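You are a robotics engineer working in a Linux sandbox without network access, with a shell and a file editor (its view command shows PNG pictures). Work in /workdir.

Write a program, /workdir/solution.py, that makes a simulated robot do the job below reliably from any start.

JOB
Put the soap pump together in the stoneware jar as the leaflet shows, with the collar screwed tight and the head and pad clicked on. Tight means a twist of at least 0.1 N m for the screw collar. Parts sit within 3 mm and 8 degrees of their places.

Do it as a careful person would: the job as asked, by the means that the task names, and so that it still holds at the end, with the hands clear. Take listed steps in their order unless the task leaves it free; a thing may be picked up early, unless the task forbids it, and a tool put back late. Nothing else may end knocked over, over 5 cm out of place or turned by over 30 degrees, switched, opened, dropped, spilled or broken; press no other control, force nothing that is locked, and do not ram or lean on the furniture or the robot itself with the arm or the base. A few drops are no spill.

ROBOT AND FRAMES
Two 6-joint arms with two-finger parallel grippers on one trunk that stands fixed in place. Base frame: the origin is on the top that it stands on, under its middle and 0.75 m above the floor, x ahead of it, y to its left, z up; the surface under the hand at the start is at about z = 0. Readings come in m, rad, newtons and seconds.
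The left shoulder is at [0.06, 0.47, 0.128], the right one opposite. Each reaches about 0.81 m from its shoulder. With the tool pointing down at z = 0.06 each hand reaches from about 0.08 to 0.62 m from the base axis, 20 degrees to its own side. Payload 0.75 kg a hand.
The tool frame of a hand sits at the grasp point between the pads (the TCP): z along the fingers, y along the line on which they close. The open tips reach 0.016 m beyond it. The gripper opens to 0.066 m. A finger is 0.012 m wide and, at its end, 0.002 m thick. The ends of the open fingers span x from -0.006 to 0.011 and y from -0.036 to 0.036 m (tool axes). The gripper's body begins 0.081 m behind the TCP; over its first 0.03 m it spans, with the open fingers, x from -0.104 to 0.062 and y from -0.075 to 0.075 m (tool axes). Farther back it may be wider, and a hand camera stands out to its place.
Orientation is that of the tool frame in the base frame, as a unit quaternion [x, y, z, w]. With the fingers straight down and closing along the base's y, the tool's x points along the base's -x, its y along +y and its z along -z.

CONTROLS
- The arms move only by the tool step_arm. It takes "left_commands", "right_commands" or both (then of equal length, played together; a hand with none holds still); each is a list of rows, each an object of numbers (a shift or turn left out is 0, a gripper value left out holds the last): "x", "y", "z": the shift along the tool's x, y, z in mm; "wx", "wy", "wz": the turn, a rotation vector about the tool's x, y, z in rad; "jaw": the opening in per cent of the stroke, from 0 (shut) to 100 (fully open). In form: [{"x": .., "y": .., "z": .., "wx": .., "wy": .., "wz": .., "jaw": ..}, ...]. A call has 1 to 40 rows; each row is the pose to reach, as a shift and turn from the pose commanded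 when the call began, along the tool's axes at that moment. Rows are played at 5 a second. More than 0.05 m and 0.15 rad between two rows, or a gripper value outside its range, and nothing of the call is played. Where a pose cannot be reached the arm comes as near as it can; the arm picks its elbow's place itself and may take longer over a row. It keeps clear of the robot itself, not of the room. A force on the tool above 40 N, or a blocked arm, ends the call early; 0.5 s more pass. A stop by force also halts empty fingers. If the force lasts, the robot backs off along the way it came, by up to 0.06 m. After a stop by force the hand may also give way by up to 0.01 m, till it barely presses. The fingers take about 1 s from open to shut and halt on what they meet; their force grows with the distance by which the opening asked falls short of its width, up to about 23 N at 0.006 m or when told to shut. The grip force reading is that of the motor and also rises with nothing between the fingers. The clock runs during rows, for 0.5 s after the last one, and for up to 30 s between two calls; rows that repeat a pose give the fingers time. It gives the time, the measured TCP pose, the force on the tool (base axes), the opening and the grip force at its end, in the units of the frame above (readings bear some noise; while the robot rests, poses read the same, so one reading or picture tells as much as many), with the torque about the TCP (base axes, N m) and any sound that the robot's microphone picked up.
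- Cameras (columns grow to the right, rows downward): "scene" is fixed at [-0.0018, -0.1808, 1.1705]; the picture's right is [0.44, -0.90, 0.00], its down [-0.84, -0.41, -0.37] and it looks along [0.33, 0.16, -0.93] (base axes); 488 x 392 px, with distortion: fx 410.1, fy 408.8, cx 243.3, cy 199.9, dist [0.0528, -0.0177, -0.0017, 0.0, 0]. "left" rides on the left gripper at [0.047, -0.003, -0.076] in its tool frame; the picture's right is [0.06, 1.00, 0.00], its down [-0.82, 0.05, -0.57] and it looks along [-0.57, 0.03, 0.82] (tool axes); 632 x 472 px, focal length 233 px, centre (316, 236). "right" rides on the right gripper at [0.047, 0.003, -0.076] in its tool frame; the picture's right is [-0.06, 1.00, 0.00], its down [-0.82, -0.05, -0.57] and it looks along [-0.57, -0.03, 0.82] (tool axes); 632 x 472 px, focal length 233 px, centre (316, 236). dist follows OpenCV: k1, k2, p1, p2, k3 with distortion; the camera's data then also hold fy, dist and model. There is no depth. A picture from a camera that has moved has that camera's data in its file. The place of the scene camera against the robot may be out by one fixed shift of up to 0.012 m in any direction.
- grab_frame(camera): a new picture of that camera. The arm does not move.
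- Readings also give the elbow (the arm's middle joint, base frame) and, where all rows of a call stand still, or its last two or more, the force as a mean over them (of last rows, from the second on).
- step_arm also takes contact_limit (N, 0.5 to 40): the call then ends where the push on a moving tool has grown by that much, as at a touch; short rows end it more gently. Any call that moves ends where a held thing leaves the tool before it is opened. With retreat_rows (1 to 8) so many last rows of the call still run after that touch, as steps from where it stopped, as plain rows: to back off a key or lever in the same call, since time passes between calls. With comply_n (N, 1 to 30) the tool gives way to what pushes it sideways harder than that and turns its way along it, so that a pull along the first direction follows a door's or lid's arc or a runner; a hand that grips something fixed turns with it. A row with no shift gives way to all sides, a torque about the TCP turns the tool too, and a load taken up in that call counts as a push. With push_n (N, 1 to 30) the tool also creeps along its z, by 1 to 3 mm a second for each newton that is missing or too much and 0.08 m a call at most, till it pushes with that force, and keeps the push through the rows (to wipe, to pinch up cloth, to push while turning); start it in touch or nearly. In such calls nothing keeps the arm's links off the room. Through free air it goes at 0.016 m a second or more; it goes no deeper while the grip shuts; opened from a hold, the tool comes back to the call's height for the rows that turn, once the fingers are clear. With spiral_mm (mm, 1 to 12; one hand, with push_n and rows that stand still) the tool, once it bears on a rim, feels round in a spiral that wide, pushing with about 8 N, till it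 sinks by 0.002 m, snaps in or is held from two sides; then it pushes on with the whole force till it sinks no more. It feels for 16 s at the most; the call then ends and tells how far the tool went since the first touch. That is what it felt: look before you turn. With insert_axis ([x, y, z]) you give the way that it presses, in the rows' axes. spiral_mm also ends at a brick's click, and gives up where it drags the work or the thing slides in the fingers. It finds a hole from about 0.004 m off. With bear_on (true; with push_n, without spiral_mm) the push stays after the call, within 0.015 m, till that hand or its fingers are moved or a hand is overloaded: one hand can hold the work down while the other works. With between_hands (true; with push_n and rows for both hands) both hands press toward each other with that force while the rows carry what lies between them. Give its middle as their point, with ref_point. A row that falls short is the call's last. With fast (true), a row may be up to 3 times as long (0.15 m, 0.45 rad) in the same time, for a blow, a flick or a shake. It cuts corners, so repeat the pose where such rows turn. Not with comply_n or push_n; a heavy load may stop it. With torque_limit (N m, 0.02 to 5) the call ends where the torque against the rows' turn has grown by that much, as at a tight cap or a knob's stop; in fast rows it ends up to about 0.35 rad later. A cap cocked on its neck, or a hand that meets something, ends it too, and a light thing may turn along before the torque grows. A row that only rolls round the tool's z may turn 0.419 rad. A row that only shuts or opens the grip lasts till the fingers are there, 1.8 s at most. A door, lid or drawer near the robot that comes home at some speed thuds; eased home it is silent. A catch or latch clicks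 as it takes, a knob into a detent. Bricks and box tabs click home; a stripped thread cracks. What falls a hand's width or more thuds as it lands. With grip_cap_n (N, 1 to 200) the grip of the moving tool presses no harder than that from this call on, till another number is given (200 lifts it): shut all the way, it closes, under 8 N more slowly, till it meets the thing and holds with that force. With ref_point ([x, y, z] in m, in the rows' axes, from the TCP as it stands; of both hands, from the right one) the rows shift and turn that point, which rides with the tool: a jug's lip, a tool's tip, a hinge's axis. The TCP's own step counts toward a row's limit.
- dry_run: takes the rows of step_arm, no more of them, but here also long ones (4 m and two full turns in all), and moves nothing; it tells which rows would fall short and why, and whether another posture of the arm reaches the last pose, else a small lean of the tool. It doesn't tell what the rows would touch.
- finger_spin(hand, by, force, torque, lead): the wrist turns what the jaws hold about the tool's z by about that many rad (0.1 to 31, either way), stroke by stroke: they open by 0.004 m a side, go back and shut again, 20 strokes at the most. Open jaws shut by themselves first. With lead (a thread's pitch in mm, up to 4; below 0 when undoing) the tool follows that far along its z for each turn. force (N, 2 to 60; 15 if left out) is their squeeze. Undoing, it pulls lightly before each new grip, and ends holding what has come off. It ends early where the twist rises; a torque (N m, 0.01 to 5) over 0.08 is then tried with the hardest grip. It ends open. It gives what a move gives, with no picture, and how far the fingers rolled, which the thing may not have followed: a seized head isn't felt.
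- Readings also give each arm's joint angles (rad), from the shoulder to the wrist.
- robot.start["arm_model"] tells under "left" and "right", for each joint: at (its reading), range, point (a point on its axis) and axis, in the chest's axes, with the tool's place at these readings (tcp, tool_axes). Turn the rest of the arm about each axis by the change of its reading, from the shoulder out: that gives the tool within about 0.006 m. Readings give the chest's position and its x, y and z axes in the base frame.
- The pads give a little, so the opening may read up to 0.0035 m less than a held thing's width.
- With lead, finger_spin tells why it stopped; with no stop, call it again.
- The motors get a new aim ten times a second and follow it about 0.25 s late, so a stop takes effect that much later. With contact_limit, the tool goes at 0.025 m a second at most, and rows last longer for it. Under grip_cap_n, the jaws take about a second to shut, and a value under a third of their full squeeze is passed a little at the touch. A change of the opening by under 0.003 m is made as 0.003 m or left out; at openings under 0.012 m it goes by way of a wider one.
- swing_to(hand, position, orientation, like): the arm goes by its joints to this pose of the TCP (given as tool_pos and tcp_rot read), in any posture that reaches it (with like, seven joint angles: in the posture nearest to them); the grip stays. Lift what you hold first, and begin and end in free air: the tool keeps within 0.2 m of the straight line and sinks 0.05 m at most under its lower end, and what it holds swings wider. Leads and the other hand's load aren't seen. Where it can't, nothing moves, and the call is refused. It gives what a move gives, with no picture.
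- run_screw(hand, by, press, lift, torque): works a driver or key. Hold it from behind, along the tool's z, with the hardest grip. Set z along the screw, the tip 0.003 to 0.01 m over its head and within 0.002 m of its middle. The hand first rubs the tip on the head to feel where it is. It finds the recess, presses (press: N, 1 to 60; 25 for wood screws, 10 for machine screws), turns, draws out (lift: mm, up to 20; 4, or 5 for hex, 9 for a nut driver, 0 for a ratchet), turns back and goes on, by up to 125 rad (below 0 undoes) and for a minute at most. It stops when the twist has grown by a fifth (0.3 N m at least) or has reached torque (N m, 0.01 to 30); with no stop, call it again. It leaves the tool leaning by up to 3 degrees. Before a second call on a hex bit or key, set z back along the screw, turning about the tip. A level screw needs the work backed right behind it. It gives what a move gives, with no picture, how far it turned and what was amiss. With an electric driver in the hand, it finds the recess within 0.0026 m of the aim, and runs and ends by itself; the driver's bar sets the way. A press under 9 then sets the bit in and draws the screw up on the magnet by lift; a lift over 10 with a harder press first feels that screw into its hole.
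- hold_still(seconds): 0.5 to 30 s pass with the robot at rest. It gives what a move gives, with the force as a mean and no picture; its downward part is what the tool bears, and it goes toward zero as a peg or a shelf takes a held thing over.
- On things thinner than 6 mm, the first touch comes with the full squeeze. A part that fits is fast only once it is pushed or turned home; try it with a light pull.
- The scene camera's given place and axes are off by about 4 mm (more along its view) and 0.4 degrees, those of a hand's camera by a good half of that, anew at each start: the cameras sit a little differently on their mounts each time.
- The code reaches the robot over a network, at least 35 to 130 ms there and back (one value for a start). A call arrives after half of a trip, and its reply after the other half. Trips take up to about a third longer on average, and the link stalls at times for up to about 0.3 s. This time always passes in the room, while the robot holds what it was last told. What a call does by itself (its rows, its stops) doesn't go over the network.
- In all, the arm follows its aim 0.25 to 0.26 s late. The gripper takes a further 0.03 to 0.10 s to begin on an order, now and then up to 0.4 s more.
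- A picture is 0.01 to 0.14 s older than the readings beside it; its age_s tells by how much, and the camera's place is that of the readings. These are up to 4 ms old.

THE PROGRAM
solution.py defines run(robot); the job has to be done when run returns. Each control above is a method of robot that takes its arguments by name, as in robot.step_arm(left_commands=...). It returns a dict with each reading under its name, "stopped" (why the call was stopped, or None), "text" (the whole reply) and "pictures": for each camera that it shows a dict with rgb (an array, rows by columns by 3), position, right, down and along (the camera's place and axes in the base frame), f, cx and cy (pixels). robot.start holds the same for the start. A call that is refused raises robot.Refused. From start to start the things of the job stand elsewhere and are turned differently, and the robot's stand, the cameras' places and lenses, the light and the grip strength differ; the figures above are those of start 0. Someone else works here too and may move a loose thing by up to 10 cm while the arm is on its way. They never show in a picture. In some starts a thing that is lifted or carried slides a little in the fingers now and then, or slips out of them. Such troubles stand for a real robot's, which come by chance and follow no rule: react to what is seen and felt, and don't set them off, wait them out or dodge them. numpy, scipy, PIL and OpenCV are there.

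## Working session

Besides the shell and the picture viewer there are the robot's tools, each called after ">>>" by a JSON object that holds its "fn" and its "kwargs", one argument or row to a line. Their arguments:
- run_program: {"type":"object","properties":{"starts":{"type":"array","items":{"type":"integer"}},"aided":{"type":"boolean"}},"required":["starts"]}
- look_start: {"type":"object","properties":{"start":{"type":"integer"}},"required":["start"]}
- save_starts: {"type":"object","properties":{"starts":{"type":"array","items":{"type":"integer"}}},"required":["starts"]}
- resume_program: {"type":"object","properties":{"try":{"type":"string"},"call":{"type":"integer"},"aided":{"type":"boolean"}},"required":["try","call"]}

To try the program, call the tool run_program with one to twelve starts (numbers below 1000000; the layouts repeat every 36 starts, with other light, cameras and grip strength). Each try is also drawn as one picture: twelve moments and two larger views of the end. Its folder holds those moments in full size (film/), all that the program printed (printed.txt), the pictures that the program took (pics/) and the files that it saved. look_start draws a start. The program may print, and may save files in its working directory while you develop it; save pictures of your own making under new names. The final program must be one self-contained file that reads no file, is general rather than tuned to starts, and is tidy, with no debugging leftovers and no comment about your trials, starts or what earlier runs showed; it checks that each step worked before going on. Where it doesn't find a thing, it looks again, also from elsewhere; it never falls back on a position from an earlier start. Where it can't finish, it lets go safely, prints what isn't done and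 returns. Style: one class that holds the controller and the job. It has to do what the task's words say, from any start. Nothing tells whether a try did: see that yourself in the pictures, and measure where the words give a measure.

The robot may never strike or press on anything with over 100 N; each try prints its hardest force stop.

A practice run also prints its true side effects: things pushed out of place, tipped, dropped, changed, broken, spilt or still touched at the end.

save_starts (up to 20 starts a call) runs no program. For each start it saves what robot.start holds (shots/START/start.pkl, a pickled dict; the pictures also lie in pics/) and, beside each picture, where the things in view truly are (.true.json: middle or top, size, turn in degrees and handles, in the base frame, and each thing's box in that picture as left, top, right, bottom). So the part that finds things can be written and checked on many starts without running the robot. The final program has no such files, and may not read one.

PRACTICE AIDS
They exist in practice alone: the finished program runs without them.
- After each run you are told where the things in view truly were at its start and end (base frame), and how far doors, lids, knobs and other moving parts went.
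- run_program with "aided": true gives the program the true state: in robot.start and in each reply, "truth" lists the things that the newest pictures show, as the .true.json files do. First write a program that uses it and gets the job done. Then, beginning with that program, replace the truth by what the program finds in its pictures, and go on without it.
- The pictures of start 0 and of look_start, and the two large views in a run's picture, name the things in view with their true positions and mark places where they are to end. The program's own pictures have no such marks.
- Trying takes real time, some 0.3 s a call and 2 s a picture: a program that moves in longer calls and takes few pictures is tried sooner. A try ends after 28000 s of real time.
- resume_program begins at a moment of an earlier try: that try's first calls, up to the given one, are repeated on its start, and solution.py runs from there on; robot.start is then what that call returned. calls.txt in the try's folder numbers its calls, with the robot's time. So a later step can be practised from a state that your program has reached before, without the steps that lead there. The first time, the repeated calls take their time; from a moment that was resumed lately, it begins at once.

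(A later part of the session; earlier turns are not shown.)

```bash
cd /workdir; cat src/arm.py
```

```text
from parts import *
class Arm:
#--
    def __init__(self, robot):
        self.robot = robot
        model, chest = robot.start['arm_model']['left'], np.array(robot.start['chest position'])
        self.zero, self.limits = np.array(model['at'])[JOINTS], np.array(model['range'])[JOINTS]
        self.pivots, self.axes = np.array(model['point'])[JOINTS] + chest, unit(np.array(model['axis'])[JOINTS])
        self.twists = np.zeros((6, 4, 4))
        for twist, pivot, axis in zip(self.twists, self.pivots, self.axes):
            twist[:3, :3], twist[:3, 3] = np.cross(np.eye(3), axis), np.cross(pivot, axis)
        self.home = pose(model['tcp'] + chest, Rotation.from_matrix(np.transpose(model['tool_axes'])).as_rotvec())

        # Calibration: a small pose error for the stand and behind each joint, and the place of the jar.
        self.errors, self.link_errors = np.zeros((7, 6)), np.tile(np.eye(4), (7, 1, 1))
        self.doubt = np.diag(np.r_[[.015, .015, .008, .01, .01, .03], ([.0005] * 3 + [.0015] * 3) * 6, .01, .01] ** 2)
        for i, (axis, sigma) in enumerate(zip(self.axes, (.02, .01, .01, .04, .04, .04))):
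            self.doubt[6 * i + 9:6 * i + 12, 6 * i + 9:6 * i + 12] += np.outer(axis, axis) * sigma ** 2

        # Friction: how far each joint ends from its aim after moving backward (row 0) or forward (row 1).
        self.lag = np.array([[5.5, 27, 15, 2.5, 4, 5], [-5.5, 6, 4, -2.5, -3, -5]]) * 1e-3
        self.clicks = 0
        self.note(robot.start)
        self.aim, self.jaw, self.mount = self.q.copy(), 100., MOUNT
        self.parts = {row[0]: make_part(*row) for row in STEPS}
        self.board = self.jar = self.held = self.front = self.bore = self.white = self.given_mount = None
        self.views, self.looks, self.random = [], 0, np.random.default_rng(0)

    # ------------------------------------------------------------ kinematics

    def chain(self, q, true=True):
        """Tool pose, link frames, joint pivots and joint axes; true adds the calibration."""
        angle = (q - self.zero)[..., None, None]
        joints = np.eye(4) + np.sin(angle) * self.twists + (1 - np.cos(angle)) * (self.twists @ self.twists)
        frames = [np.eye(4)]
        if true:
            frames, joints = [self.link_errors[0]], joints @ self.link_errors[1:]
        for i in range(6):
            frames.append(frames[-1] @ joints[..., i, :, :])
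        links = np.stack(frames[1:], -3)
        axes = (links[..., :3, :3] @ self.axes[:, :, None])[..., 0]
        pivots = (links[..., :3, :3] @ self.pivots[:, :, None])[..., 0] + links[..., :3, 3]
        jacobian = np.concatenate([np.cross(axes, (frames[-1] @ self.home)[..., None, :3, 3] - pivots), axes], -1)
        return Record(tool=frames[-1] @ self.home, frames=frames, pivots=pivots, jacobian=np.swapaxes(jacobian, -1, -2))

    def joints_for(self, T, q=None, true=True):
        """Joint angles for tool poses T, sought from q; NaN where there are none."""
        if q is None:
            away = T[..., :3, 3] - self.pivots[1]
            q = np.zeros(T.shape[:-2] + (6,)) + (0, .3, 1.4, 0, 1.4, 0)
            q[..., 0] = -np.arctan2(away[..., 1], away[..., 0])
            q[..., 5] = np.arctan2(-T[..., 0, 1] - T[..., 1, 0], T[..., 1, 1] - T[..., 0, 0]) + q[..., 0]
        for _ in range(25):
            arm = self.chain(q, true)
            miss = offset(T, arm.tool)
            if np.abs(miss).max(initial=0) < 1e-7:
                break
            across = np.swapaxes(arm.jacobian, -1, -2)
            step = np.linalg.solve(across @ arm.jacobian + 1e-6 * np.eye(6), across @ miss[..., None])[..., 0]
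            q = q + step * .4 / np.maximum(np.abs(step).max(-1, keepdims=True), .4)
        return np.where(np.abs(miss).max(-1, keepdims=True) < 1e-4, wrapped(q), np.nan)

    def comfort(self, q):
        """Margin in rad to the joint limits, to a stretched arm or wrist, and of the elbow to the side."""
        elbow_room = (self.pivots[1, 1] + .035 - self.chain(np.nan_to_num(q)).pivots[..., 2, 1]) * 5
        margins = [(q - self.limits[:, 0]).min(-1) - .08, (self.limits[:, 1] - q).min(-1) - .08,
                   q[..., 2] - .42, q[..., 4] - .3, 1.7 - np.abs(q[..., 3]), elbow_room]
        return np.nan_to_num(np.min(margins, 0), nan=-1)

    @property
    def tool(self):
        return self.chain(self.q).tool

    # ------------------------------------------------------------ moving

    def note(self, reading):
        """Take in a reading; the tool's position is read more finely than the joints are."""
        self.reading, self.opening, self.push = reading, reading['left_finger_gap'], reading['left_contact_force'][2]
        self.clicks += bool(re.search('heard:.*(snap|click)', reading['text']))
        q = np.array(reading['left_joint angles'])[JOINTS]
        arm = self.chain(q, true=False)
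        read = pose(reading['left_tool_pos'], Rotation.from_quat(reading['left_tcp_rot']).as_rotvec())
        weight = np.repeat([15., 1.], 3)
        self.q = q + np.linalg.lstsq(np.vstack([arm.jacobian * weight[:, None], np.eye(6)]),
                                     np.r_[offset(read, arm.tool) * weight, np.zeros(6)], rcond=None)[0]

    def send(self, aims):
        """Play joint aims as rows; tells whether all of them were played."""
        for first in range(0, len(aims), 40):
            batch = np.array(aims[first:first + 40])
            steps = offset(inv(self.chain(self.aim, False).tool) @ self.chain(batch, False).tool, np.eye(4))
            rows = [dict(zip(('x', 'y', 'z', 'wx', 'wy', 'wz', 'jaw'), map(float, [*step[:3] / MM, *step[3:], self.jaw])))
                    for step in steps]
            self.note(self.robot.step_arm(left_commands=rows))
            if self.reading['stopped'] or 'out of reach' in self.reading['text']:
                self.aim = self.q.copy()
                return False
            self.aim = batch[-1]
        return True

    def lead(self, path):
        """Aims that drive the joints along a path, each led by its friction lag; also the way each joint goes last."""
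        aims, aim, q, way = [], self.aim, self.q, np.full(6, -1)
        for goal in [self.q + np.clip(path[0] - self.q, -1e-3, 1e-3), *path]:
            moves = np.abs(goal - q) > 7e-4
            way = np.where(moves, goal > q, way)
            aim, q = np.where(moves, goal - self.lag[way, range(6)], aim), np.where(moves, goal, q)
            aims.append(aim)
        return self.spaced(aims) + aims[-1:], way

    def follow(self, path, free=True):
        """Drive the joints along a path; in free air their lag is relearnt on arrival."""
        aims, way = self.lead(path)
        if not self.send(aims):
            raise RuntimeError('the arm was stopped: %s' % self.reading['stopped'])
        if self.held and not self.holds(self.held):
            raise RuntimeError('the %s slipped out' % self.held.name)
        for joint in np.flatnonzero((way >= 0) & free):
            self.lag[way[joint], joint] += .4 * np.clip(self.q[joint] - path[-1][joint], -.01, .01)

    def spaced(self, aims):
        """The aims with as many in between as the size of a row calls for."""
        out = [self.aim]
        for aim in aims:
            last = out[-1]
            count = int(max(np.abs(aim - last)[:3].sum() * .7 / .048, np.abs(aim - last).sum() / .145)) + 1
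            out += [last + (aim - last) * (i + 1) / count for i in range(count)]
        return out[1:]

    def line_to(self, T, stride=.01):
        """Joint path that takes the tool straight to T."""
        start = self.tool
        step = offset(T, start)
        count = int(max(np.linalg.norm(step[:3]) / stride, np.linalg.norm(step[3:]) / .06)) + 1
        path = self.joints_for(np.array([nudged(start, step * (i + 1) / count) for i in range(count)]), np.tile(self.q, (count, 1)))
        if self.comfort(path).min() < -.07:
            raise RuntimeError('a pose is out of reach')
        return path

    def move(self, T, within=None, height_weight=.25, tries=5):
        """Go straight to T and, if asked, correct until the finger tips are that near to it; height counts for less."""
        for _ in range(tries if within else 1):
            self.follow(self.line_to(T))
            if within and np.linalg.norm((apply(self.tool, TIP) - apply(T, TIP)) * (1, 1, height_weight)) < within:
                break

    def set_jaw(self, opening):
        self.jaw = float(np.clip(opening / FULL_OPENING * 100, 0, 100))
        self.send([self.aim] * 7)

    def holds(self, part):
        return -4 * MM < self.opening - part.width < 3 * MM

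    def swing(self, q):
        """Go to joint angles by an absolute command, after which the commanded pose is known exactly."""
        T = self.chain(q, False).tool
        self.note(self.robot.swing_to(hand='left', position=T[:3, 3].tolist(), like=np.insert(q, 2, 0).tolist(),
                                      orientation=Rotation.from_matrix(T[:3, :3]).as_quat().tolist()))
        self.aim = self.q.copy() if self.reading['stopped'] else q

    # ------------------------------------------------------------ keeping clear

    def known(self, without=None):
        """The board, the jar and the parts whose places are known and that are not in the hand."""
        left_out = [thing.name for thing in (without, self.held) if thing]
        return [thing for thing in (self.board, self.jar, *self.parts.values()) if thing.T is not None and thing.name not in left_out]

    def clearance(self, tools, opening, things=None, loaded=False):
        """Room between the hand and the things at each tool pose; the parts behind the finger tips count as thicker."""
        points = hand_points(opening)
        margins = np.minimum(.07 * (TIP[2] - points[:, 2]), 8 * MM)
        if loaded and self.held:
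            load = apply(self.held.grip, self.held.outline[::3])
            points, margins = np.vstack([points, load]), np.r_[margins, np.zeros(len(load))]
        points = apply(tools, points)
        return (np.minimum(gap_to(self.known() if things is None else things, points), points[..., 2]) - margins).min(-1)

    def beside_board(self, points):
        return (np.abs((points - self.board.T[:3, 3]) @ self.board.T[:3, :2]) - BOARD_HALF).max(-1)

    def overhang(self, tools):
        """How far the hand reaches, at the height of bottles, into the room around the board where others' things stand."""
        points = apply(tools, hand_points(.04))
        return np.maximum(np.minimum(self.beside_board(points) - .045, (.19 - points[..., 2]) * 2), 0).max(-1)

    def way_up(self, q, height):
        """Joint path from q up to a height: straight while that is in reach, then by the shoulder."""
        start = self.chain(q).tool
        rises = np.arange(.02, height - start[2, 3] + .019, .02)
        path = self.joints_for(np.array([start] + [raised(start, rise) for rise in rises]), q)[1:]
        path = [q, *path[np.cumprod(self.comfort(path) > -.03) > 0]]
        while self.chain(path[-1]).tool[2, 3] < height - .01 and self.comfort(step := path[-1] - (0, .04, 0, 0, 0, 0)) > -.06:
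            path.append(step)
        return path

    def travel(self, T, q=None):
        """Bring the tool to T by the lowest way that keeps clear."""
        q = self.joints_for(T) if q is None else q
        if self.comfort(q) < -.06:
            raise RuntimeError('a pose is out of reach')
        ways = []
        for height in np.r_[0, .11:.32:.04][int(np.abs(q - self.q).sum() > .5):]:
            up, down = self.way_up(self.q, height), self.way_up(q, height)[::-1]
            across = np.linspace(up[-1], down[0], int(np.abs(down[0] - up[-1]).sum() / .07) + 2)
            room = self.clearance(self.chain(np.array([*up, *across, *down])).tool, max(self.opening, self.jaw / 100 * FULL_OPENING), loaded=True)
            wanted = np.full(len(room), min(.02, .7 * room[0], .7 * room[-1]))
            wanted[len(up):-len(down)] = .02 if height else wanted[0]
            ways.append(Record(path=[*up[1:], *across[:-1:2], across[-1], *down], score=(room - wanted).min(), room=room.min()))
            if ways[-1].score >= 0:
                break
        if best_of(ways).room < min(0, room[0] - MM):
            raise RuntimeError('there is no clear way')
        self.follow(best_of(ways).path)

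    # ------------------------------------------------------------ looking

    def snap(self):
        """A view from the hand camera, with the joint angles that go with its given pose."""
        view = make_view(self.robot.grab_frame(camera='left')['pictures']['left'])
        self.q = view.q = self.joints_for(view.T @ inv(self.given_mount), self.q, true=False)
        view.opening = self.opening
        return view

    def set_camera(self, view, T):
        view.T, view.tool = T, T @ inv(self.mount)
        view.hand = [Record(shape=finger_shape(view.opening, 1), T=view.tool)]
        view.load = [Record(shape=self.held.shape, T=view.tool @ self.held.grip)] if self.held else []

    def look(self):
        """Take a picture and improve the calibration and the jar's place with it."""
        view = self.snap()
        self.calibrate(view)
        self.looks += 1
        self.views, view.number = self.views[-15:] + [view], self.looks
        return view

    def find_mount(self, view):
        """The camera's true pose on the gripper, from the edges of the fingers in its picture."""
        view.T, tries = MOUNT, []
        for depth in (-.006, 0, .006):
            for side in (-.003, 0, .003):
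                fingers = Record(shape=finger_shape(view.opening), T=pose(MOUNT[:3, 2] * depth + (0, side, 0)))
                tries.append(fit(fingers, [view], [.005] * 3 + [.004] * 3, reaches=(25, 12, 6, 3)))
        return inv(max(tries, key=lambda fingers: fingers.score).T) @ MOUNT

    def calibrate(self, view):
        """Kalman update from the edges of the board and the jar; leaves the best camera pose in the view."""
        self.doubt += np.diag(np.r_[[.0002] * 3, [0] * 39, [.0003] * 2] ** 2)
        arm = self.chain(view.q)
        camera, jar = arm.tool @ self.mount, self.jar.T
        effect = np.zeros((8, 44))
        effect[6:, 42:] = np.eye(2)
        for i, (frame, pivot) in enumerate(zip(arm.frames, [self.pivots[0], *arm.pivots])):
            effect[:3, 6 * i:6 * i + 3] = effect[3:6, 6 * i + 3:6 * i + 6] = frame[:3, :3]
            effect[:3, 6 * i + 3:6 * i + 6] = np.cross(frame[:3, :3].T, camera[:3, 3] - pivot).T
        doubt = effect @ self.doubt @ effect.T + np.diag(np.r_[[.0002] * 3, [.001] * 3, 0, 0] ** 2)
        prior, wobble = inv(doubt), np.sqrt(np.diag(doubt)[3:5].max())
        turns = np.arange(-.12, .121, .03) if wobble > .02 else [0]
        reaches = (10, 5, 3) if wobble > .003 else (5, 3)
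        tries = [self.match_landmarks(view, camera, jar, prior, (a, b), reaches) for a in turns for b in turns]
        score, shift, information = max(tries, key=lambda result: result[0])
        self.jar.T = jar
        view.support, view.surprise = score, shift @ prior @ shift
        if score < .25 or view.surprise > 60:
            return self.set_camera(view, camera)
        gain = self.doubt @ effect.T @ prior
        self.doubt = self.doubt - gain @ (doubt - inv(prior + information / 4)) @ gain.T
        self.doubt = (self.doubt + self.doubt.T) / 2
        self.errors += (gain @ shift)[:42].reshape(7, 6)
        self.link_errors = np.array([pose(pivot + error[:3], error[3:]) @ pose(-pivot)
                                     for error, pivot in zip(self.errors, [self.pivots[0], *self.pivots])])
        self.shift_jar((*shift[6:], 0))
        self.set_camera(view, nudged(camera, shift[:6]))

    def match_landmarks(self, view, camera, jar, prior, first_turn, reaches):
        """Shift of the camera and the jar that best explains the view; also its score and information."""
        self.set_camera(view, nudged(camera, np.r_[0, 0, 0, first_turn, 0]))
        self.jar.T = jar
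        for reach in reaches:
            blockers, rows = self.known() + view.hand + view.load, []
            for mark in (self.board, self.jar):
                edges = visible_edges(view, mark, [thing for thing in blockers if thing is not mark])
                slopes = np.c_[-edges.pull, np.cross(view.T[:3, 3] - edges.points, edges.pull), edges.pull[:, :2] * (mark is self.jar)]
                rows.append((slopes, *edge_peaks(view, edges, reach)))
            back = np.r_[offset(camera, view.T), (jar - self.jar.T)[:2, 3]]
            step, information, support = solve_edges(*map(np.concatenate, zip(*rows)), prior * 4, back, reach / 2)
            self.set_camera(view, nudged(view.T, step[:6]))
            self.jar.T = pose((*step[6:], 0)) @ self.jar.T
        return support.sum() / (len(support) + 30), np.r_[offset(view.T, camera), (self.jar.T - jar)[:2, 3]], information

    def built(self, without=None):
        return [self.jar] + [part for part in self.parts.values() if part.on_jar and part is not without]

    def shift_jar(self, shift):
        """Move the jar and all that is built on it."""
        for thing in self.built():
            thing.T = pose(shift) @ thing.T
```

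```bash
cd /workdir; cat src/find.py
```

```text
from arm import *
class Find(Arm):
#--
    # ------------------------------------------------------------ finding things

    def find_board(self, view):
        """Rough place of the board and the jar: a light rectangle of the board's size with the jar's edges on it."""
        cell = 4 * MM
        x, y = np.meshgrid(np.arange(0, .8, cell), np.arange(-.4, .7, cell), indexing='ij')
        ground = np.stack([x, y, np.zeros_like(x)], -1)
        light = sample(view.image, project(view, ground))[..., 1:].mean(-1)
        light = np.clip(light - np.percentile(light, 30), 0, 60)
        x, y = np.meshgrid(*[np.arange(-65, 66) * cell] * 2, indexing='ij')
        yaws, contrast = angles(3, -90, 90), []
        for cos, sin in zip(np.cos(yaws), np.sin(yaws)):
            out = np.maximum(np.abs(x * cos + y * sin) - BOARD_HALF[0], np.abs(y * cos - x * sin) - BOARD_HALF[1])
            inner, outer = (out < 0) & (out > -.02), (out > 0) & (out < .02)
            contrast.append(cv2.filter2D(light, -1, inner / inner.sum() - outer / outer.sum()))
        contrast, found = np.array(contrast), []
        for index in peaks(contrast.max(0), 2, 20):
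            T = pose(ground[index], UP * yaws[contrast[(..., *index)].argmax()])
            board = best_of(fit(Record(shape=BOARD[:2], T=T @ turned(flip)), [view], flat(.01, .05), reaches=(4, 2))
                            for flip in (0, np.pi))
            jar = self.find_jar(view, board.T[:3, 3], board.T, .03)
            found.append(Record(board=board, jar=jar, score=board.score + jar.score))
        return best_of(found)

    def find_jar(self, view, near, board, stride):
        """The best fit of the jar, standing on the board or beside it, within a hand's width of a place."""
        places = near[:2] + np.mgrid[-.12:.121:stride, -.12:.121:stride].reshape(2, -1).T
        on_board = (np.abs((places - board[:2, 3]) @ board[:2, :2]) < BOARD_HALF).all(1)
        return best_of(fit(Record(shape=JAR, T=pose((*place, height))), [view], flat(stride, 1e-5), view.load, spacing=5)
                       for place, height in zip(places, on_board * BOARD_TOP))

    def check_jar(self, view):
        """Make sure that the jar stands where it is thought to; if it does not, find it anew and break off the step."""
        things = [fit(variant(thing, thing.T), [view], flat(MM, 1e-5), self.known(thing) + view.load, (3,)) for thing in self.built()]
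        seen = sum(thing.seen for thing in things)
        if seen < 40 or sum(thing.score * thing.seen for thing in things) > .3 * seen:
            return
        for _ in range(6):
            found = self.find_jar(self.survey(view.number, self.jar.T), self.jar.T[:3, 3], self.board.T, .012)
            if found.score > .38 and found.seen > 50:
                shift = (found.T - self.jar.T)[:3, 3]
                self.shift_jar(shift)
                self.doubt[42:, 42:] += np.eye(2) * MM ** 2
                self.front = self.front if np.linalg.norm(shift) < 5 * MM else None
                raise RuntimeError('the jar had to be found again')
        raise RuntimeError('the jar is not to be seen')

    def read_label(self, view):
        """Bearing of the middle of the label on the jar's wall, and how well the view shows it there."""
        pattern, bearings = label_pattern(), angles(1, -39, 399)
        out = np.c_[np.cos(bearings), np.sin(bearings), 0 * bearings]
        wall = self.jar.T[:3, 3] + out * JAR_RADIUS + UP * np.arange(60, 30, -1)[:, None, None] * MM
        pixels = project(view, wall)
        facing = ((unit(view.T[:3, 3] - wall) * out).sum(-1) > .15) & in_frame(view, pixels)
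        pale = np.log(sample(view.image, pixels)[..., 0])
        pale = (pale - pale[[0, 1, 2, -3, -2, -1]].mean(0)) * facing
        match = cv2.matchTemplate(pale + self.random.normal(0, .005, pale.shape).astype(np.float32), pattern, cv2.TM_CCOEFF_NORMED)[0]
        match *= np.convolve(facing.all(0), np.ones(pattern.shape[1]), 'valid') > pattern.shape[1] - 8
        return Record(bearing=np.radians(match.argmax()), score=match.max())

    def find_front(self):
        """Find the side of the jar that bears the label, looking first from the robot's side."""
        for side in np.radians([180, 140, 220, 100, 260, 60, 300, 0]):
            out = np.array([np.cos(side), np.sin(side), 0])
            label = self.read_label(self.look_at(self.jar.T[:3, 3] + out * JAR_RADIUS + UP * .045, .1, (.8, .95), out[:2]))
            if label.score > .55:
                self.front = label.bearing
                return
        raise RuntimeError('the label of the jar was not found')

    def bore_profile(self, view):
        """Lightness of rings down in the barrel's bore, against that of its flange."""
        around = np.c_[np.cos(angles(10)), np.sin(angles(10)), 0 * angles(10)]
        barrel = self.parts['barrel']
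        rings = [around * radius * MM + UP * (barrel.height - depth * MM) for radius, depth in [*((r, 25) for r in range(2, 10)), (14.5, 0)]]
        light = np.log(sample(view.image, project(view, apply(barrel.T, np.array(rings))))).mean((1, 2))
        return light[:-1] - light[-1]

    def height_over_floor(self, points):
        """Signed distance of points from the table or the board's plate."""
        return np.minimum(points[..., 2], np.maximum(self.beside_board(points), points[..., 2] - BOARD_TOP))

    def board_colour(self, view):
        points = apply(self.board.T, np.array([(x, y, BOARD_TOP) for x in np.linspace(-.9, .9, 12) * BOARD_HALF[0]
                                               for y in np.linspace(-.9, .9, 16) * BOARD_HALF[1]]))
        pixels = project(view, points)
        return np.median(sample(view.image, pixels[None])[0, self.in_sight(view, pixels[None])[0]], 0)

    def in_sight(self, view, pixels):
        """Which of a grid of pixels lie in the picture and show neither the hand nor the jar."""
        if view.covered is None:
            grid = np.stack(np.meshgrid(*(np.arange(0, size, 4.) for size in view.rgb.shape[1::-1])), -1)
            depth = hits([*view.hand, self.jar], view.T[:3, 3], rays_through(view, grid.reshape(-1, 2)))
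            view.covered = cv2.dilate(np.isfinite(depth).reshape(grid.shape[:2]).astype(np.float32), np.ones((3, 3)))
        return in_frame(view, pixels) & (sample(view.covered, pixels / 4) < .5)

    def likeness(self, view, pixels, colour):
        """How well a grid of pixels matches a colour, from 0 to 1; steel also has to glitter."""
        red, blue, spread, darkest, lightest = COLOURS[colour]
        tone = np.log(sample(view.image, pixels) / self.white)
        match = np.exp(-.5 * (((tone[..., ::2] - tone[..., 1:2] - (red, blue)) / spread) ** 2).sum(-1))
        if colour == 'steel':
            glitter = sample(view.glitter, pixels) / self.white.mean()
            return match * glitter ** 2 / (glitter ** 2 + .04 ** 2)
        return match * np.interp(tone.mean(-1), (darkest - .08, darkest, lightest, lightest + .08), (0, 1, 1, 0))

    def colour_contrast(self, part, views, others):
        """How much more of the part's colour the views show within its outline than around it."""
        inner, outer = [[0]], [[0]]
        for view in views:
            corners, eye = project(view, apply(part.T, part.outline)), view.T[:3, 3]
            low, high = corners.min(0), corners.max(0)
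            pixels = np.stack(np.meshgrid(*np.linspace(1.2 * low - .2 * high, 1.2 * high - .2 * low, 20).T), -1).reshape(-1, 2)
            rays, match = rays_through(view, pixels), self.likeness(view, pixels[None], part.colour)[0]
            own, other = hits([part], eye, rays), hits([*others, *view.hand], eye, rays)
            clear = in_frame(view, pixels) & np.isinf(own) & np.isinf(hits(view.hand, eye, rays))
            inner.append(match[in_frame(view, pixels) & (own < other)])
            outer.append(match[clear])
        return np.concatenate(inner).mean() - np.concatenate(outer).mean()

    @staticmethod
    def spread(part, T, shift, turn):
        """Spread of a part at pose T that may shift and may turn about its middle, in the ways that show."""
        turns = np.array([1, 1, part.keyed]) * turn * (part.name != 'ball')
        return spread_about(T @ pose(part.middle), np.r_[np.ones(3) * shift, turns] + 1e-6, T)

    def match(self, part, T, views, shift, turn, reaches=(8, 4, 2), resting=True):
        """A copy of the part fitted from pose T on, scored by its edges and its colour."""
        others, floor = self.neighbours(part, T), self.height_over_floor if resting else None
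        guess = fit(variant(part, T), views, self.spread(part, T, shift, turn), others, reaches, floor=floor)
        guess.edges, guess.contrast = guess.score, self.colour_contrast(guess, views, others)
        guess.score += guess.contrast / 2 - .015 * tilt(guess.T)
        return guess

    def neighbours(self, part, T):
        """The things that may hide a part at pose T."""
        return [thing for thing in self.known(part) if thing is self.board or thing is self.jar
                or np.linalg.norm((thing.T - T)[:2, 3]) < .06]

    def refine(self, part, T, views, tries, resting=True):
        """The best of several fits from around pose T."""
        steps = self.random.multivariate_normal(np.zeros(6), self.spread(part, T, 2.4 * MM, .16), tries - 1)
        return best_of(self.match(part, start, views, 3 * MM, .2, resting=resting) for start in [T, *(nudged(T, step) for step in steps)])

    def spots(self, part, views):
        """Places on the table where the views agree on the part's colour, the likeliest first."""
        cell = 3 * MM
        x, y = np.meshgrid(*(np.arange(-half, half, cell) + middle for half, middle in zip(BOARD_HALF + .25, self.board.T[:2, 3])))
        ground = np.stack([x, y, np.zeros_like(x)], -1)
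        size, maps = part.outline[:, :2].std() / cell, []
        for height in np.arange(.01, part.height + .008, .01):
            total, count = 0 * x, 0
            for view in views:
                pixels = project(view, ground + UP * height)
                seen = self.in_sight(view, pixels) * np.exp(-np.linalg.norm(ground - view.T[:3, 3], axis=-1) / .25)
                blurred = cv2.GaussianBlur(self.likeness(view, pixels, part.colour), (0, 0), 1)
                total, count = total + seen * np.sqrt(blurred), count + seen
            level = (total / (count + .15)) ** 2
            maps.append(cv2.GaussianBlur(level, (0, 0), size * .7) - cv2.GaussianBlur(level, (0, 0), size * 2.5))
        score = np.max(maps, 0)
        taken = gap_to([thing for thing in self.known(part) if thing is not self.board], ground + UP * .012) < 2 * MM
        score = np.where(taken, 0, score) * np.interp(self.beside_board(ground), (.07, .2), (1, .5))
        return [ground[index] for index in peaks(score, 7, 4) if score[index] > max(.2 * score.max(), .01)]

    def ways_to_lie(self, part):
        """Turns in which the part can rest: upright, on its head or on its side."""
        if part.name == 'ball':
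            return [np.eye(4)]
        standing = [turned(spin) @ turned(flip, 0) for spin in angles(45 if part.keyed else 360) for flip in (0, np.pi)]
        return standing + [turned(spin) @ turned(side, 0) for spin in angles(30) for side in (np.pi / 2, -np.pi / 2)[:1 + part.keyed]]

    def laid(self, part, turn, spot):
        """Pose of the part, turned so, with its middle over a spot and resting on what is there."""
        T = pose((*spot[:2], .1)) @ turn @ pose(-part.middle)
        points = apply(T, part.outline)
        return raised(T, -(points[:, 2] - BOARD_TOP * (self.beside_board(points) < 0)).min())

    def centred(self, part, T, views):
        """The part near pose T, shifted over the table to where it covers most of its colour."""
        shifts = np.mgrid[-21:22:3, -21:22:3, :1].reshape(3, -1).T * MM
        points = apply(T, part.body) + shifts[:, None]
        total, count = 0, 0
        for view in views:
            pixels = project(view, points)
            seen = self.in_sight(view, pixels)
            total, count = total + (seen * self.likeness(view, pixels, part.colour)).sum(1), count + seen.sum(1)
        cover = total / (count + 10)
        return Record(T=self.laid(part, pose(-T[:3, 3]) @ T, apply(T, part.middle) + shifts[cover.argmax()]), score=cover.max())

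    def seek_at(self, part, spot, views):
        """The likeliest pose of the part near a spot."""
        guesses = [self.centred(part, self.laid(part, turn, spot), views) for turn in self.ways_to_lie(part)]
        guesses = guesses[:1] + sorted(guesses[1:], key=lambda guess: -guess.score)[:9 if part.keyed else 4]
        guesses = sorted((self.match(part, guess.T, views, 4 * MM, .2) for guess in guesses), key=lambda guess: -guess.score)
        return best_of(self.refine(part, guess.T, views, 6) for guess in guesses[:3])

    def nearest_views(self, part, point, count):
        """The views since the part last moved that show a point, the nearest first."""
        views = [view for view in self.views if view.number > part.since and self.in_sight(view, project(view, point)[None, None]).all()]
        return sorted(views, key=lambda view: np.linalg.norm(view.T[:3, 3] - point))[:count]

    def search(self, part):
        """Poses at which the views may show the part, the likeliest first."""
        found = []
        for spot in self.spots(part, [view for view in self.views if view.number > part.since][-10:]):
            if views := self.nearest_views(part, spot + UP * (BOARD_TOP + part.height / 2), 4):
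                guess = self.seek_at(part, spot, views)
                guess.score -= .1 / len(views) ** 2 + max(self.beside_board(spot) - .07, 0)
                found.append(guess)
                if guess.edges > .65 and guess.contrast > .4 and guess.score > .85:
                    break
        return sorted(found, key=lambda guess: -guess.score)

    def locate(self, part, tries=12):
        """Find the part; while no view shows it clearly, look again from nearer and from elsewhere."""
        last, part.T, checked = part.T, None, []
        for attempt in range(tries):
            guesses = self.search(part)
            if guesses and guesses[0].edges > .45 and guesses[0].contrast > .28 and guesses[0].score > (.6 if part.name == 'ball' else .68):
                part.T = guesses[0].T
                return
            spots = [apply(guess.T, part.middle) for guess in guesses if guess.score > .5]
            spots = [spot for spot in spots if sum(np.linalg.norm(spot - other) < .02 for other in checked) < 1 + attempt // 4]
            if spots and attempt % 3 < 2:
                checked.append(spots[0])
                self.look_at(spots[0], .07, (.3, .55))
            else:
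                self.survey(part.since, last)
        raise RuntimeError('the %s was not found' % part.name)

    def confirm(self, part, view):
        """Fix the part's pose by a close view; tells whether it is still there."""
        resting = part.T[2, 3] < .09
        views = [view] + [other for other in self.nearest_views(part, apply(part.T, part.middle), 3) if other is not view]
        guess = self.match(part, self.refine(part, part.T, views, 4, resting).T, [view], MM, .03, (4, 2), resting)
        if resting and tilt(guess.T) < .1:
            upright = self.laid(part, turned(heading(guess.T)), apply(guess.T, part.middle))
            upright = self.match(part, upright, [view], (MM, MM, 0), (0, 0, .03), (4, 2), False)
            guess = upright if upright.edges > guess.edges - .04 else guess
        part.T = guess.T
        return guess.edges > .3 and guess.contrast > .18 and guess.edges + guess.contrast > .62

    # ------------------------------------------------------------ choosing where to look from

    def viewpoints(self, targets, distance, leans):
        """Tool poses, with their joint angles, that point at the targets and are within reach and clear."""
        turns = np.array([turned(yaw) @ TOOL_DOWN @ turned(lean, 1) @ pose(-UP * distance) for yaw in angles(15) for lean in leans])
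        tools = np.concatenate([pose(target) @ turns for target in targets])
        q = self.joints_for(tools)
        keep = self.comfort(q) > 0
        keep[keep] = (self.clearance(tools[keep], FULL_OPENING) > .01) & (self.overhang(tools[keep]) < .02)
        return tools[keep], q[keep]

    def shows(self, tools, points):
        """How well the camera sees each point from each tool pose: near, above the fingers and not behind the jar."""
        cameras = tools @ self.mount
        rays = points - cameras[:, None, :3, 3]
        across, down, ahead = np.moveaxis(rays @ cameras[:, :3, :3], -1, 0)
        free = (np.abs(across) < 1.2 * ahead) & (down > -.9 * ahead) & (down < -.2 * ahead)
        for share in (.12, .25, .4):
            free &= gap_to([self.jar], points - rays * share) > 2 * MM
        return free * np.minimum(.27 / np.linalg.norm(rays, axis=-1), 1) ** 2

    def best_overview(self, since, near=None):
        """The viewpoint that adds the most to what the views since a given one show of the table, or of a place on it."""
        ground = apply(self.board.T, np.mgrid[-.35:.36:.025, -.4:.41:.025, .015:.016].reshape(3, -1).T)
        need = np.interp(self.beside_board(ground), (.07, .1, .2), (1, .1, .03))
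        if near is not None:
            need = need * .2 + np.exp(-.5 * np.linalg.norm((ground - near[:3, 3])[:, :2], axis=1) ** 2 / .08 ** 2)
        for view in self.views:
            need = need * (1 - .7 * (view.number > since) * self.shows(view.tool[None], ground)[0])
        targets = apply(self.board.T, np.mgrid[-.12:.13:.12, -.18:.19:.12, :1].reshape(3, -1).T)
        tools, q = self.viewpoints(targets, .21, (0, .4))
        best = (self.shows(tools, ground) @ need * (1 - .02 * np.abs(q - self.q).sum(1))).argmax()
        return tools[best], q[best]

    def survey(self, since=0, near=None):
        self.jaw = 0. if self.held else 100.
        self.travel(*self.best_overview(since, near))
        return self.look()

    def look_at(self, target, distance, slants, side=None):
        """Look at a point along a line that is so far off the vertical, from a given side or else from a new one."""
        self.jaw = 0. if self.held else 100.
        for distance in distance + np.array([0, .03, .07, .12]):
            tools, q = self.viewpoints([target], distance, np.arctan2(MOUNT[0, 3], distance - MOUNT[2, 3]) - np.array(slants))
            if len(tools):
                eyes = apply(tools, MOUNT[:3, 3])
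                cost = .1 * np.abs(q - self.q).sum(1) + 3 * (self.shows(tools, target[None])[:, 0] == 0) * (target[2] < .1)
                if side is not None:
                    cost -= 5 * unit((eyes - target)[:, :2]) @ side
                for view in self.views[-6:]:
                    cost += np.exp(-np.linalg.norm(eyes - view.T[:3, 3], axis=1) / .04)
                self.travel(tools[cost.argmin()], q[cost.argmin()])
                return self.look()
        return self.survey(self.looks, pose(target))
```

```bash
cd /workdir; sed -n 1,260p src/job.py
```

```text
from find import *
class Job(Find):
#--
    # ------------------------------------------------------------ planning grasps

    def over_jar(self, height, yaw=0):
        return pose(self.jar.T[:3, 3] + UP * height) @ turned(yaw)

    def base_of(self, part):
        return self.parts.get(part.base, self.jar)

    def mouth_of(self, part):
        """The middle of the top of what the part goes into or onto."""
        return apply(self.base_of(part).T, UP * self.base_of(part).height)

    def reach_costs(self, tools):
        """How awkward each series of tool poses (along the first axis) is for the arm; infinite if out of reach."""
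        q = self.joints_for(tools)
        comfort = np.where(np.ptp(q, axis=0).max(-1) < 1, self.comfort(q).min(0), -1)
        cost = 4 * np.maximum(.15 - comfort, 0) + .2 * np.abs(q[0, ..., 3]) + .03 * np.abs(q[0] - self.q).sum(-1)
        return np.where(comfort > 0, cost + 40 * self.overhang(tools[-1]), np.inf)

    def placing_costs(self, part, hold, yaws):
        """For each yaw, how awkward it is to set the part on the jar in a given hold."""
        ends = [[pose(self.mouth_of(part) + UP * height) @ turned(yaw) @ hold for yaw in yaws] for height in (.014, -part.lead)]
        return self.reach_costs(np.array(ends))

    def building_costs(self, part):
        """For each style of hold, how awkward it is to build the part in with it."""
        if part.name == 'ball':
            return np.zeros(len(part.leans))
        tools = pose(self.mouth_of(part) - UP * max(part.lead - 6 * MM, .7 * part.lead)) @ part.holds[0]
        clear = (self.clearance(tools, part.width + .01, self.built(part)) > 0) & (np.abs(part.leans) < 1.6)
        by_lean = {lean: self.placing_costs(part, hold, angles(15)).min() for lean, hold in dict(zip(part.leans[clear], part.holds[0, clear])).items()}
        return np.array([by_lean[lean] + 1.5 * lean ** 2 if fits else np.inf for lean, fits in zip(part.leans, clear)])

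    def grasp_costs(self, part, T):
        """For each hold, how awkward it is to take or leave the part at pose T with it."""
        tools = T @ part.holds
        slant = np.pi - tilt(tools)
        costs, usable = np.full(slant.shape, np.inf), (slant < 1.05) & ~part.fouls
        tools, slant = tools[usable], slant[usable]
        cost = self.reach_costs(np.array([tools @ HOVER, raised(tools, .05), tools])) + slant ** 2
        things = self.known(part) + [variant(part, T)] * (not part.aside)
        reached = np.isfinite(cost)
        room = np.min([self.clearance(way, self.opening_for(part), things)
                       for way in (tools[reached], tools[reached] @ pose(-UP * .015), raised(tools[reached], .02))], 0)
        cost[reached] += np.where(room > -MM, np.maximum(2.5 * MM - room, 0) / (2 * MM), np.inf)
        costs[usable] = cost
        return costs + .3 * part.shallow

    @staticmethod
    def opening_for(part):
        return part.width + (9 if part.aside else 12) * MM

    def like_poses(self, part, T):
        """The poses that are the same as T for the part: the spring and the sleeve have no top."""
        flip = pose(UP * part.height) @ turned(np.pi, 0)
        return [T, T @ flip] if part.name in ('spring', 'sleeve') else [T]

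    def plan_grasp(self, part):
        """The hold in which to take the part; also where to set it down again, if that hold won't do for building."""
        building = self.building_costs(part)
        part.T, taking = min(((T, self.grasp_costs(part, T)) for T in self.like_poses(part, part.T)),
                             key=lambda option: ((option[1] + building).min(), tilt(option[0])))
        if np.isfinite((taking + building).min()):
            return part.holds.reshape(-1, 4, 4)[(taking + building).argmin()], None
        for spot in self.free_spots(part):
            plans = [self.plan_regrasp(part, taking, building, self.laid(part, turn, spot)) for turn in self.ways_to_rest(part)]
            cost, hold, rest = min(plans, key=lambda plan: plan[0])
            if np.isfinite(cost):
                return hold, rest
        raise RuntimeError('the %s cannot be grasped where it lies' % part.name)

    def plan_regrasp(self, part, taking, building, T):
        """Cost, first hold and the tool pose for letting go, if the part is set down at pose T to be grasped anew."""
        leaving = self.grasp_costs(part, T)
        both = taking + (leaving if part.keyed else leaving.min(0))
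        spin, style = np.unravel_index(both.argmin(), both.shape)
        rest = T @ part.holds[spin if part.keyed else leaving[:, style].argmin(), style]
        return both.min() + (leaving + building).min(), part.holds[spin, style], rest

    def ways_to_rest(self, part):
        """Turns in which the part may be set down: upright unless it is slender, on its side unless it is flat."""
        upright = [turned(spin) for spin in angles(90 if part.keyed else 360)] * (part.name not in ('tube', 'barrel', 'head'))
        lying = [turned(spin) @ turned(side, 0) for spin in angles(60) for side in (np.pi / 2, -np.pi / 2)[:1 + part.keyed]]
        return upright + lying * (part.name not in ('ball', 'seal', 'pad'))

    def free_spots(self, part):
        """Places on the board with room for setting the part down, the handiest first."""
        spots = apply(self.board.T, np.mgrid[-.1:.101:.01, -.16:.161:.01, .01:.011].reshape(3, -1).T)
        room = gap_to(self.known(part)[1:] + [Record(shape=BOARD[1:], T=self.board.T)], spots)
        value = (np.minimum(room, .045) + .3 * np.minimum(gap_to([self.jar], spots + UP * .03), .08)
                 - .1 * np.abs(np.linalg.norm(spots - self.pivots[1], axis=1) - .38))
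        return [spots.reshape(21, 33, 3)[index] for index in peaks(value.reshape(21, 33), 3, 4)]

    # ------------------------------------------------------------ taking and leaving

    def fetch(self, part):
        """Pick the part up in a hold in which it can be built in."""
        for _ in range(7):
            if part.T is None:
                self.locate(part)
            hold, rest = self.plan_grasp(part)
            planned = part.T @ hold
            self.jaw = self.opening_for(part) / FULL_OPENING * 100
            self.travel(planned @ HOVER)
            view = self.look()
            self.check_jar(view)
            if not self.confirm(part, view):
                part.since = self.looks - 1
                self.locate(part)
            elif (np.abs(offset(part.T @ hold, planned)) < np.repeat([3 * MM, .15], 3)).all():
                self.grasp(part, hold)
                if rest is None:
                    return
                self.set_down(rest)
        raise RuntimeError('the %s could not be picked up' % part.name)

    def grasp(self, part, hold):
        tool = part.T @ hold
        self.follow(self.line_to(tool @ pose(-UP * .015)))
        self.move(tool, 1.1 * MM, 1, 4)
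        self.set_jaw(0)
        part.since, part.on_jar, self.held = self.looks, False, part
        part.grip = inv(self.tool) @ part.T
        part.grip[1] = inv(hold)[1]
        u, _, v = np.linalg.svd(part.grip[:3, :3])
        part.grip[:3, :3] = u @ v
        if part.name == 'ball':
            part.grip = pose(apply(part.grip, part.middle)) @ TOOL_DOWN @ pose(-part.middle)
        if not self.holds(part):
            raise RuntimeError('the fingers missed the %s' % part.name)
        self.move(raised(self.tool, .05))

    def set_down(self, tool):
        self.travel(raised(tool, .03))
        self.move(raised(tool, MM), 1.5 * MM, 1, 3)
        self.let_go()

    def put_away(self):
        """Set the held part down on a free place of the board, in whichever way its hold allows."""
        part = self.held
        for spot in self.free_spots(part):
            tools = np.array([self.laid(part, turn @ turned(spin), spot) for turn in self.ways_to_rest(part)
                              for spin in angles(360 if part.keyed else 30)]) @ inv(part.grip)
            costs = self.reach_costs(np.array([raised(tools, .03), tools])) + (np.pi - tilt(tools)) ** 2
            costs[self.clearance(tools, self.opening_for(part)) < -MM] = np.inf
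            if np.isfinite(costs.min()):
                return self.set_down(tools[costs.argmin()])
        raise RuntimeError('there is no place for the %s' % part.name)

    def let_go(self):
        """Open the fingers and draw them back."""
        part, tool = self.held, self.tool
        part.T, part.since, self.held = tool @ part.grip, self.looks, None
        self.set_jaw(self.opening_for(part))
        self.withdraw(tool)

    def withdraw(self, tool):
        """Draw the fingers back along their length until they are well clear, as far as that is in reach."""
        ways = np.array([tool @ pose(-UP * back) for back in np.arange(.01, .081, .01)])
        path = self.joints_for(ways, self.q)
        reached = np.cumprod(self.comfort(path) > -.07).sum()
        beside = np.cumprod(self.clearance(ways, FULL_OPENING / 8) < .01).sum()
        if reached:
            self.follow(path[:min(reached, max(beside + 1, 2))])

    def fit_held(self, view):
        """Measure how the part sits in the fingers; it may have slid."""
        part, pinch = self.held, view.tool @ pose(TIP - UP * 4 * MM)
        turn = (part.name != 'ball') + 1e-4
        T, others = view.tool @ part.grip, self.built()
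        firm = spread_about(pinch, [MM, .5 * MM, .6 * MM, .01 * turn, .04 * turn, .03 * turn], T)
        loose = spread_about(pinch, [3 * MM, .7 * MM, 3 * MM, .02 * turn, .2 * turn, .1 * turn], T)
        guess = fit(variant(part, T), [view], firm, others, (4, 2), 2)
        slid = best_of(fit(variant(part, nudged(T, step)), [view], loose, others, spacing=2)
                       for step in self.random.multivariate_normal(np.zeros(6), loose, 12))
        part.grip = inv(view.tool) @ (slid if slid.score > guess.score + .08 else guess).T

    # ------------------------------------------------------------ setting parts on the jar

    def put_on(self, part):
        """Carry the held part to the jar, measure it and its base side by side, lead it in and let go."""
        yaws = (self.front or 0) + angles(10, -180, 180)
        costs = self.placing_costs(part, inv(part.grip), yaws) + self.random.random(len(yaws)) * .3
        if part.keyed:
            costs += np.minimum(np.abs(yaws - self.front) * 8, 1.5)
        if np.isinf(costs.min()):
            raise RuntimeError('the %s cannot be built in as it is held' % part.name)
        turn, part.clicks = turned(yaws[costs.argmin()]), self.clicks
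        self.travel(self.beside_mouth(part, turn))
        view = self.look()
        self.check_jar(view)
        self.fit_held(view)
        base = self.base_of(part)
        if base is not self.jar:
            fit(base, [view], [.4 * MM] * 3 + [.02, .02, .02], self.built(base) + [variant(part, view.tool @ part.grip)], (5, 3, 2), 2)
        self.lead_in(part, turn)
        part.on_jar, part.pressed, part.tight = True, 0, False
        self.let_go()

    def beside_mouth(self, part, turn):
        """Tool pose that holds the part a little above and beside its base, where it hides the least of that."""
        mouth = self.mouth_of(part)
        rim = mouth + np.array([apply(turned(angle), np.array([8 * MM if part.base == 'piston' else .016, 0, 0])) for angle in angles(30)])
        places = np.array([pose(mouth + (far * np.cos(angle), far * np.sin(angle), .012)) @ turn
                           for far in (.015, .025, .035) for angle in angles(30)])
        tools, costs = places @ inv(part.grip), []
        for T, tool in zip(places, tools):
            eye, hand = apply(tool, MOUNT[:3, 3]), Record(shape=finger_shape(self.opening, 2), T=tool)
            hidden = np.isfinite(hits([variant(part, T), hand], eye, unit(rim - eye)))
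            costs.append(hidden.mean() + 10 * np.linalg.norm(T[:3, 3] - mouth))
        return tools[np.argmin(costs + 5 * (self.comfort(self.joints_for(tools)) < 0) + 5 * (self.clearance(tools, self.opening) < .005))]

    def lead_in(self, part, turn):
        """Lower the held part step by step; where it stands on a rim, lift it a little and try just beside."""
        mouth, hold = self.mouth_of(part), inv(part.grip)
        drift = (self.base_of(part).T[:3, 3] - mouth) * (1, 1, 0)

        def tool_at(depth, jams=0):
            beside = .55 * MM * np.sqrt(jams) * np.array([np.cos(2.4 * jams), np.sin(2.4 * jams), 0])
            return pose(mouth - UP * depth + drift * np.clip(depth / .04, 0, 1) + beside) @ turn @ hold

        depths = part.lead - np.arange(7) * MM
        room = self.clearance(np.array([tool_at(depth) for depth in depths]), self.opening_for(part), self.built())
        lead = depths[np.argmax(np.r_[room[:-1] > .5 * MM, True])]
        self.move(tool_at(-9 * MM))
        self.move(tool_at(-2.5 * MM), part.aim)
        goal, jams = -MM, 0
        while jams < 6:
            goal = min(goal + 5 * MM, lead) if goal < lead else goal + 3 * MM
            self.follow(self.line_to(tool_at(goal, jams), 3 * MM), free=False)
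            if goal - self.depth_of(part) > 5.5 * MM and part.force and not part.aside and self.depth_of(part) > MM:
                self.shove(part, lambda depth: tool_at(depth, jams), lead)
            if self.depth_of(part) > lead - 1.5 * MM:
                return
            if goal - self.depth_of(part) > 5.5 * MM:
                goal, jams = self.depth_of(part) - 2 * MM, jams + 1
                self.move(tool_at(goal, jams), .6 * MM, tries=2)
        self.move(tool_at(-.012))
        raise RuntimeError('the %s would not go in' % part.name)

    def depth_of(self, part):
        return (self.mouth_of(part) - (self.tool @ part.grip)[:3, 3])[2]

    def shove(self, part, tool_at, lead):
        """Push the held part gently on through a snug fit, making up for the give of the joints so that it stays in line."""
        for _ in range(25):
            aim = self.aim + self.joints_for(tool_at(self.depth_of(part) + 3.5 * MM), self.q) - self.q
            if np.isnan(aim).any() or not self.send([(self.aim + aim) / 2, aim]) or self.push > 13 or self.depth_of(part) > lead - MM:
                break
        self.relax()

    def relax(self):
        """Stop pushing where the hand is."""
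        self.send(self.spaced([self.q - self.lag.mean(0)]) + [self.q - self.lag.mean(0)])

    # ------------------------------------------------------------ pressing, screwing and turning
```

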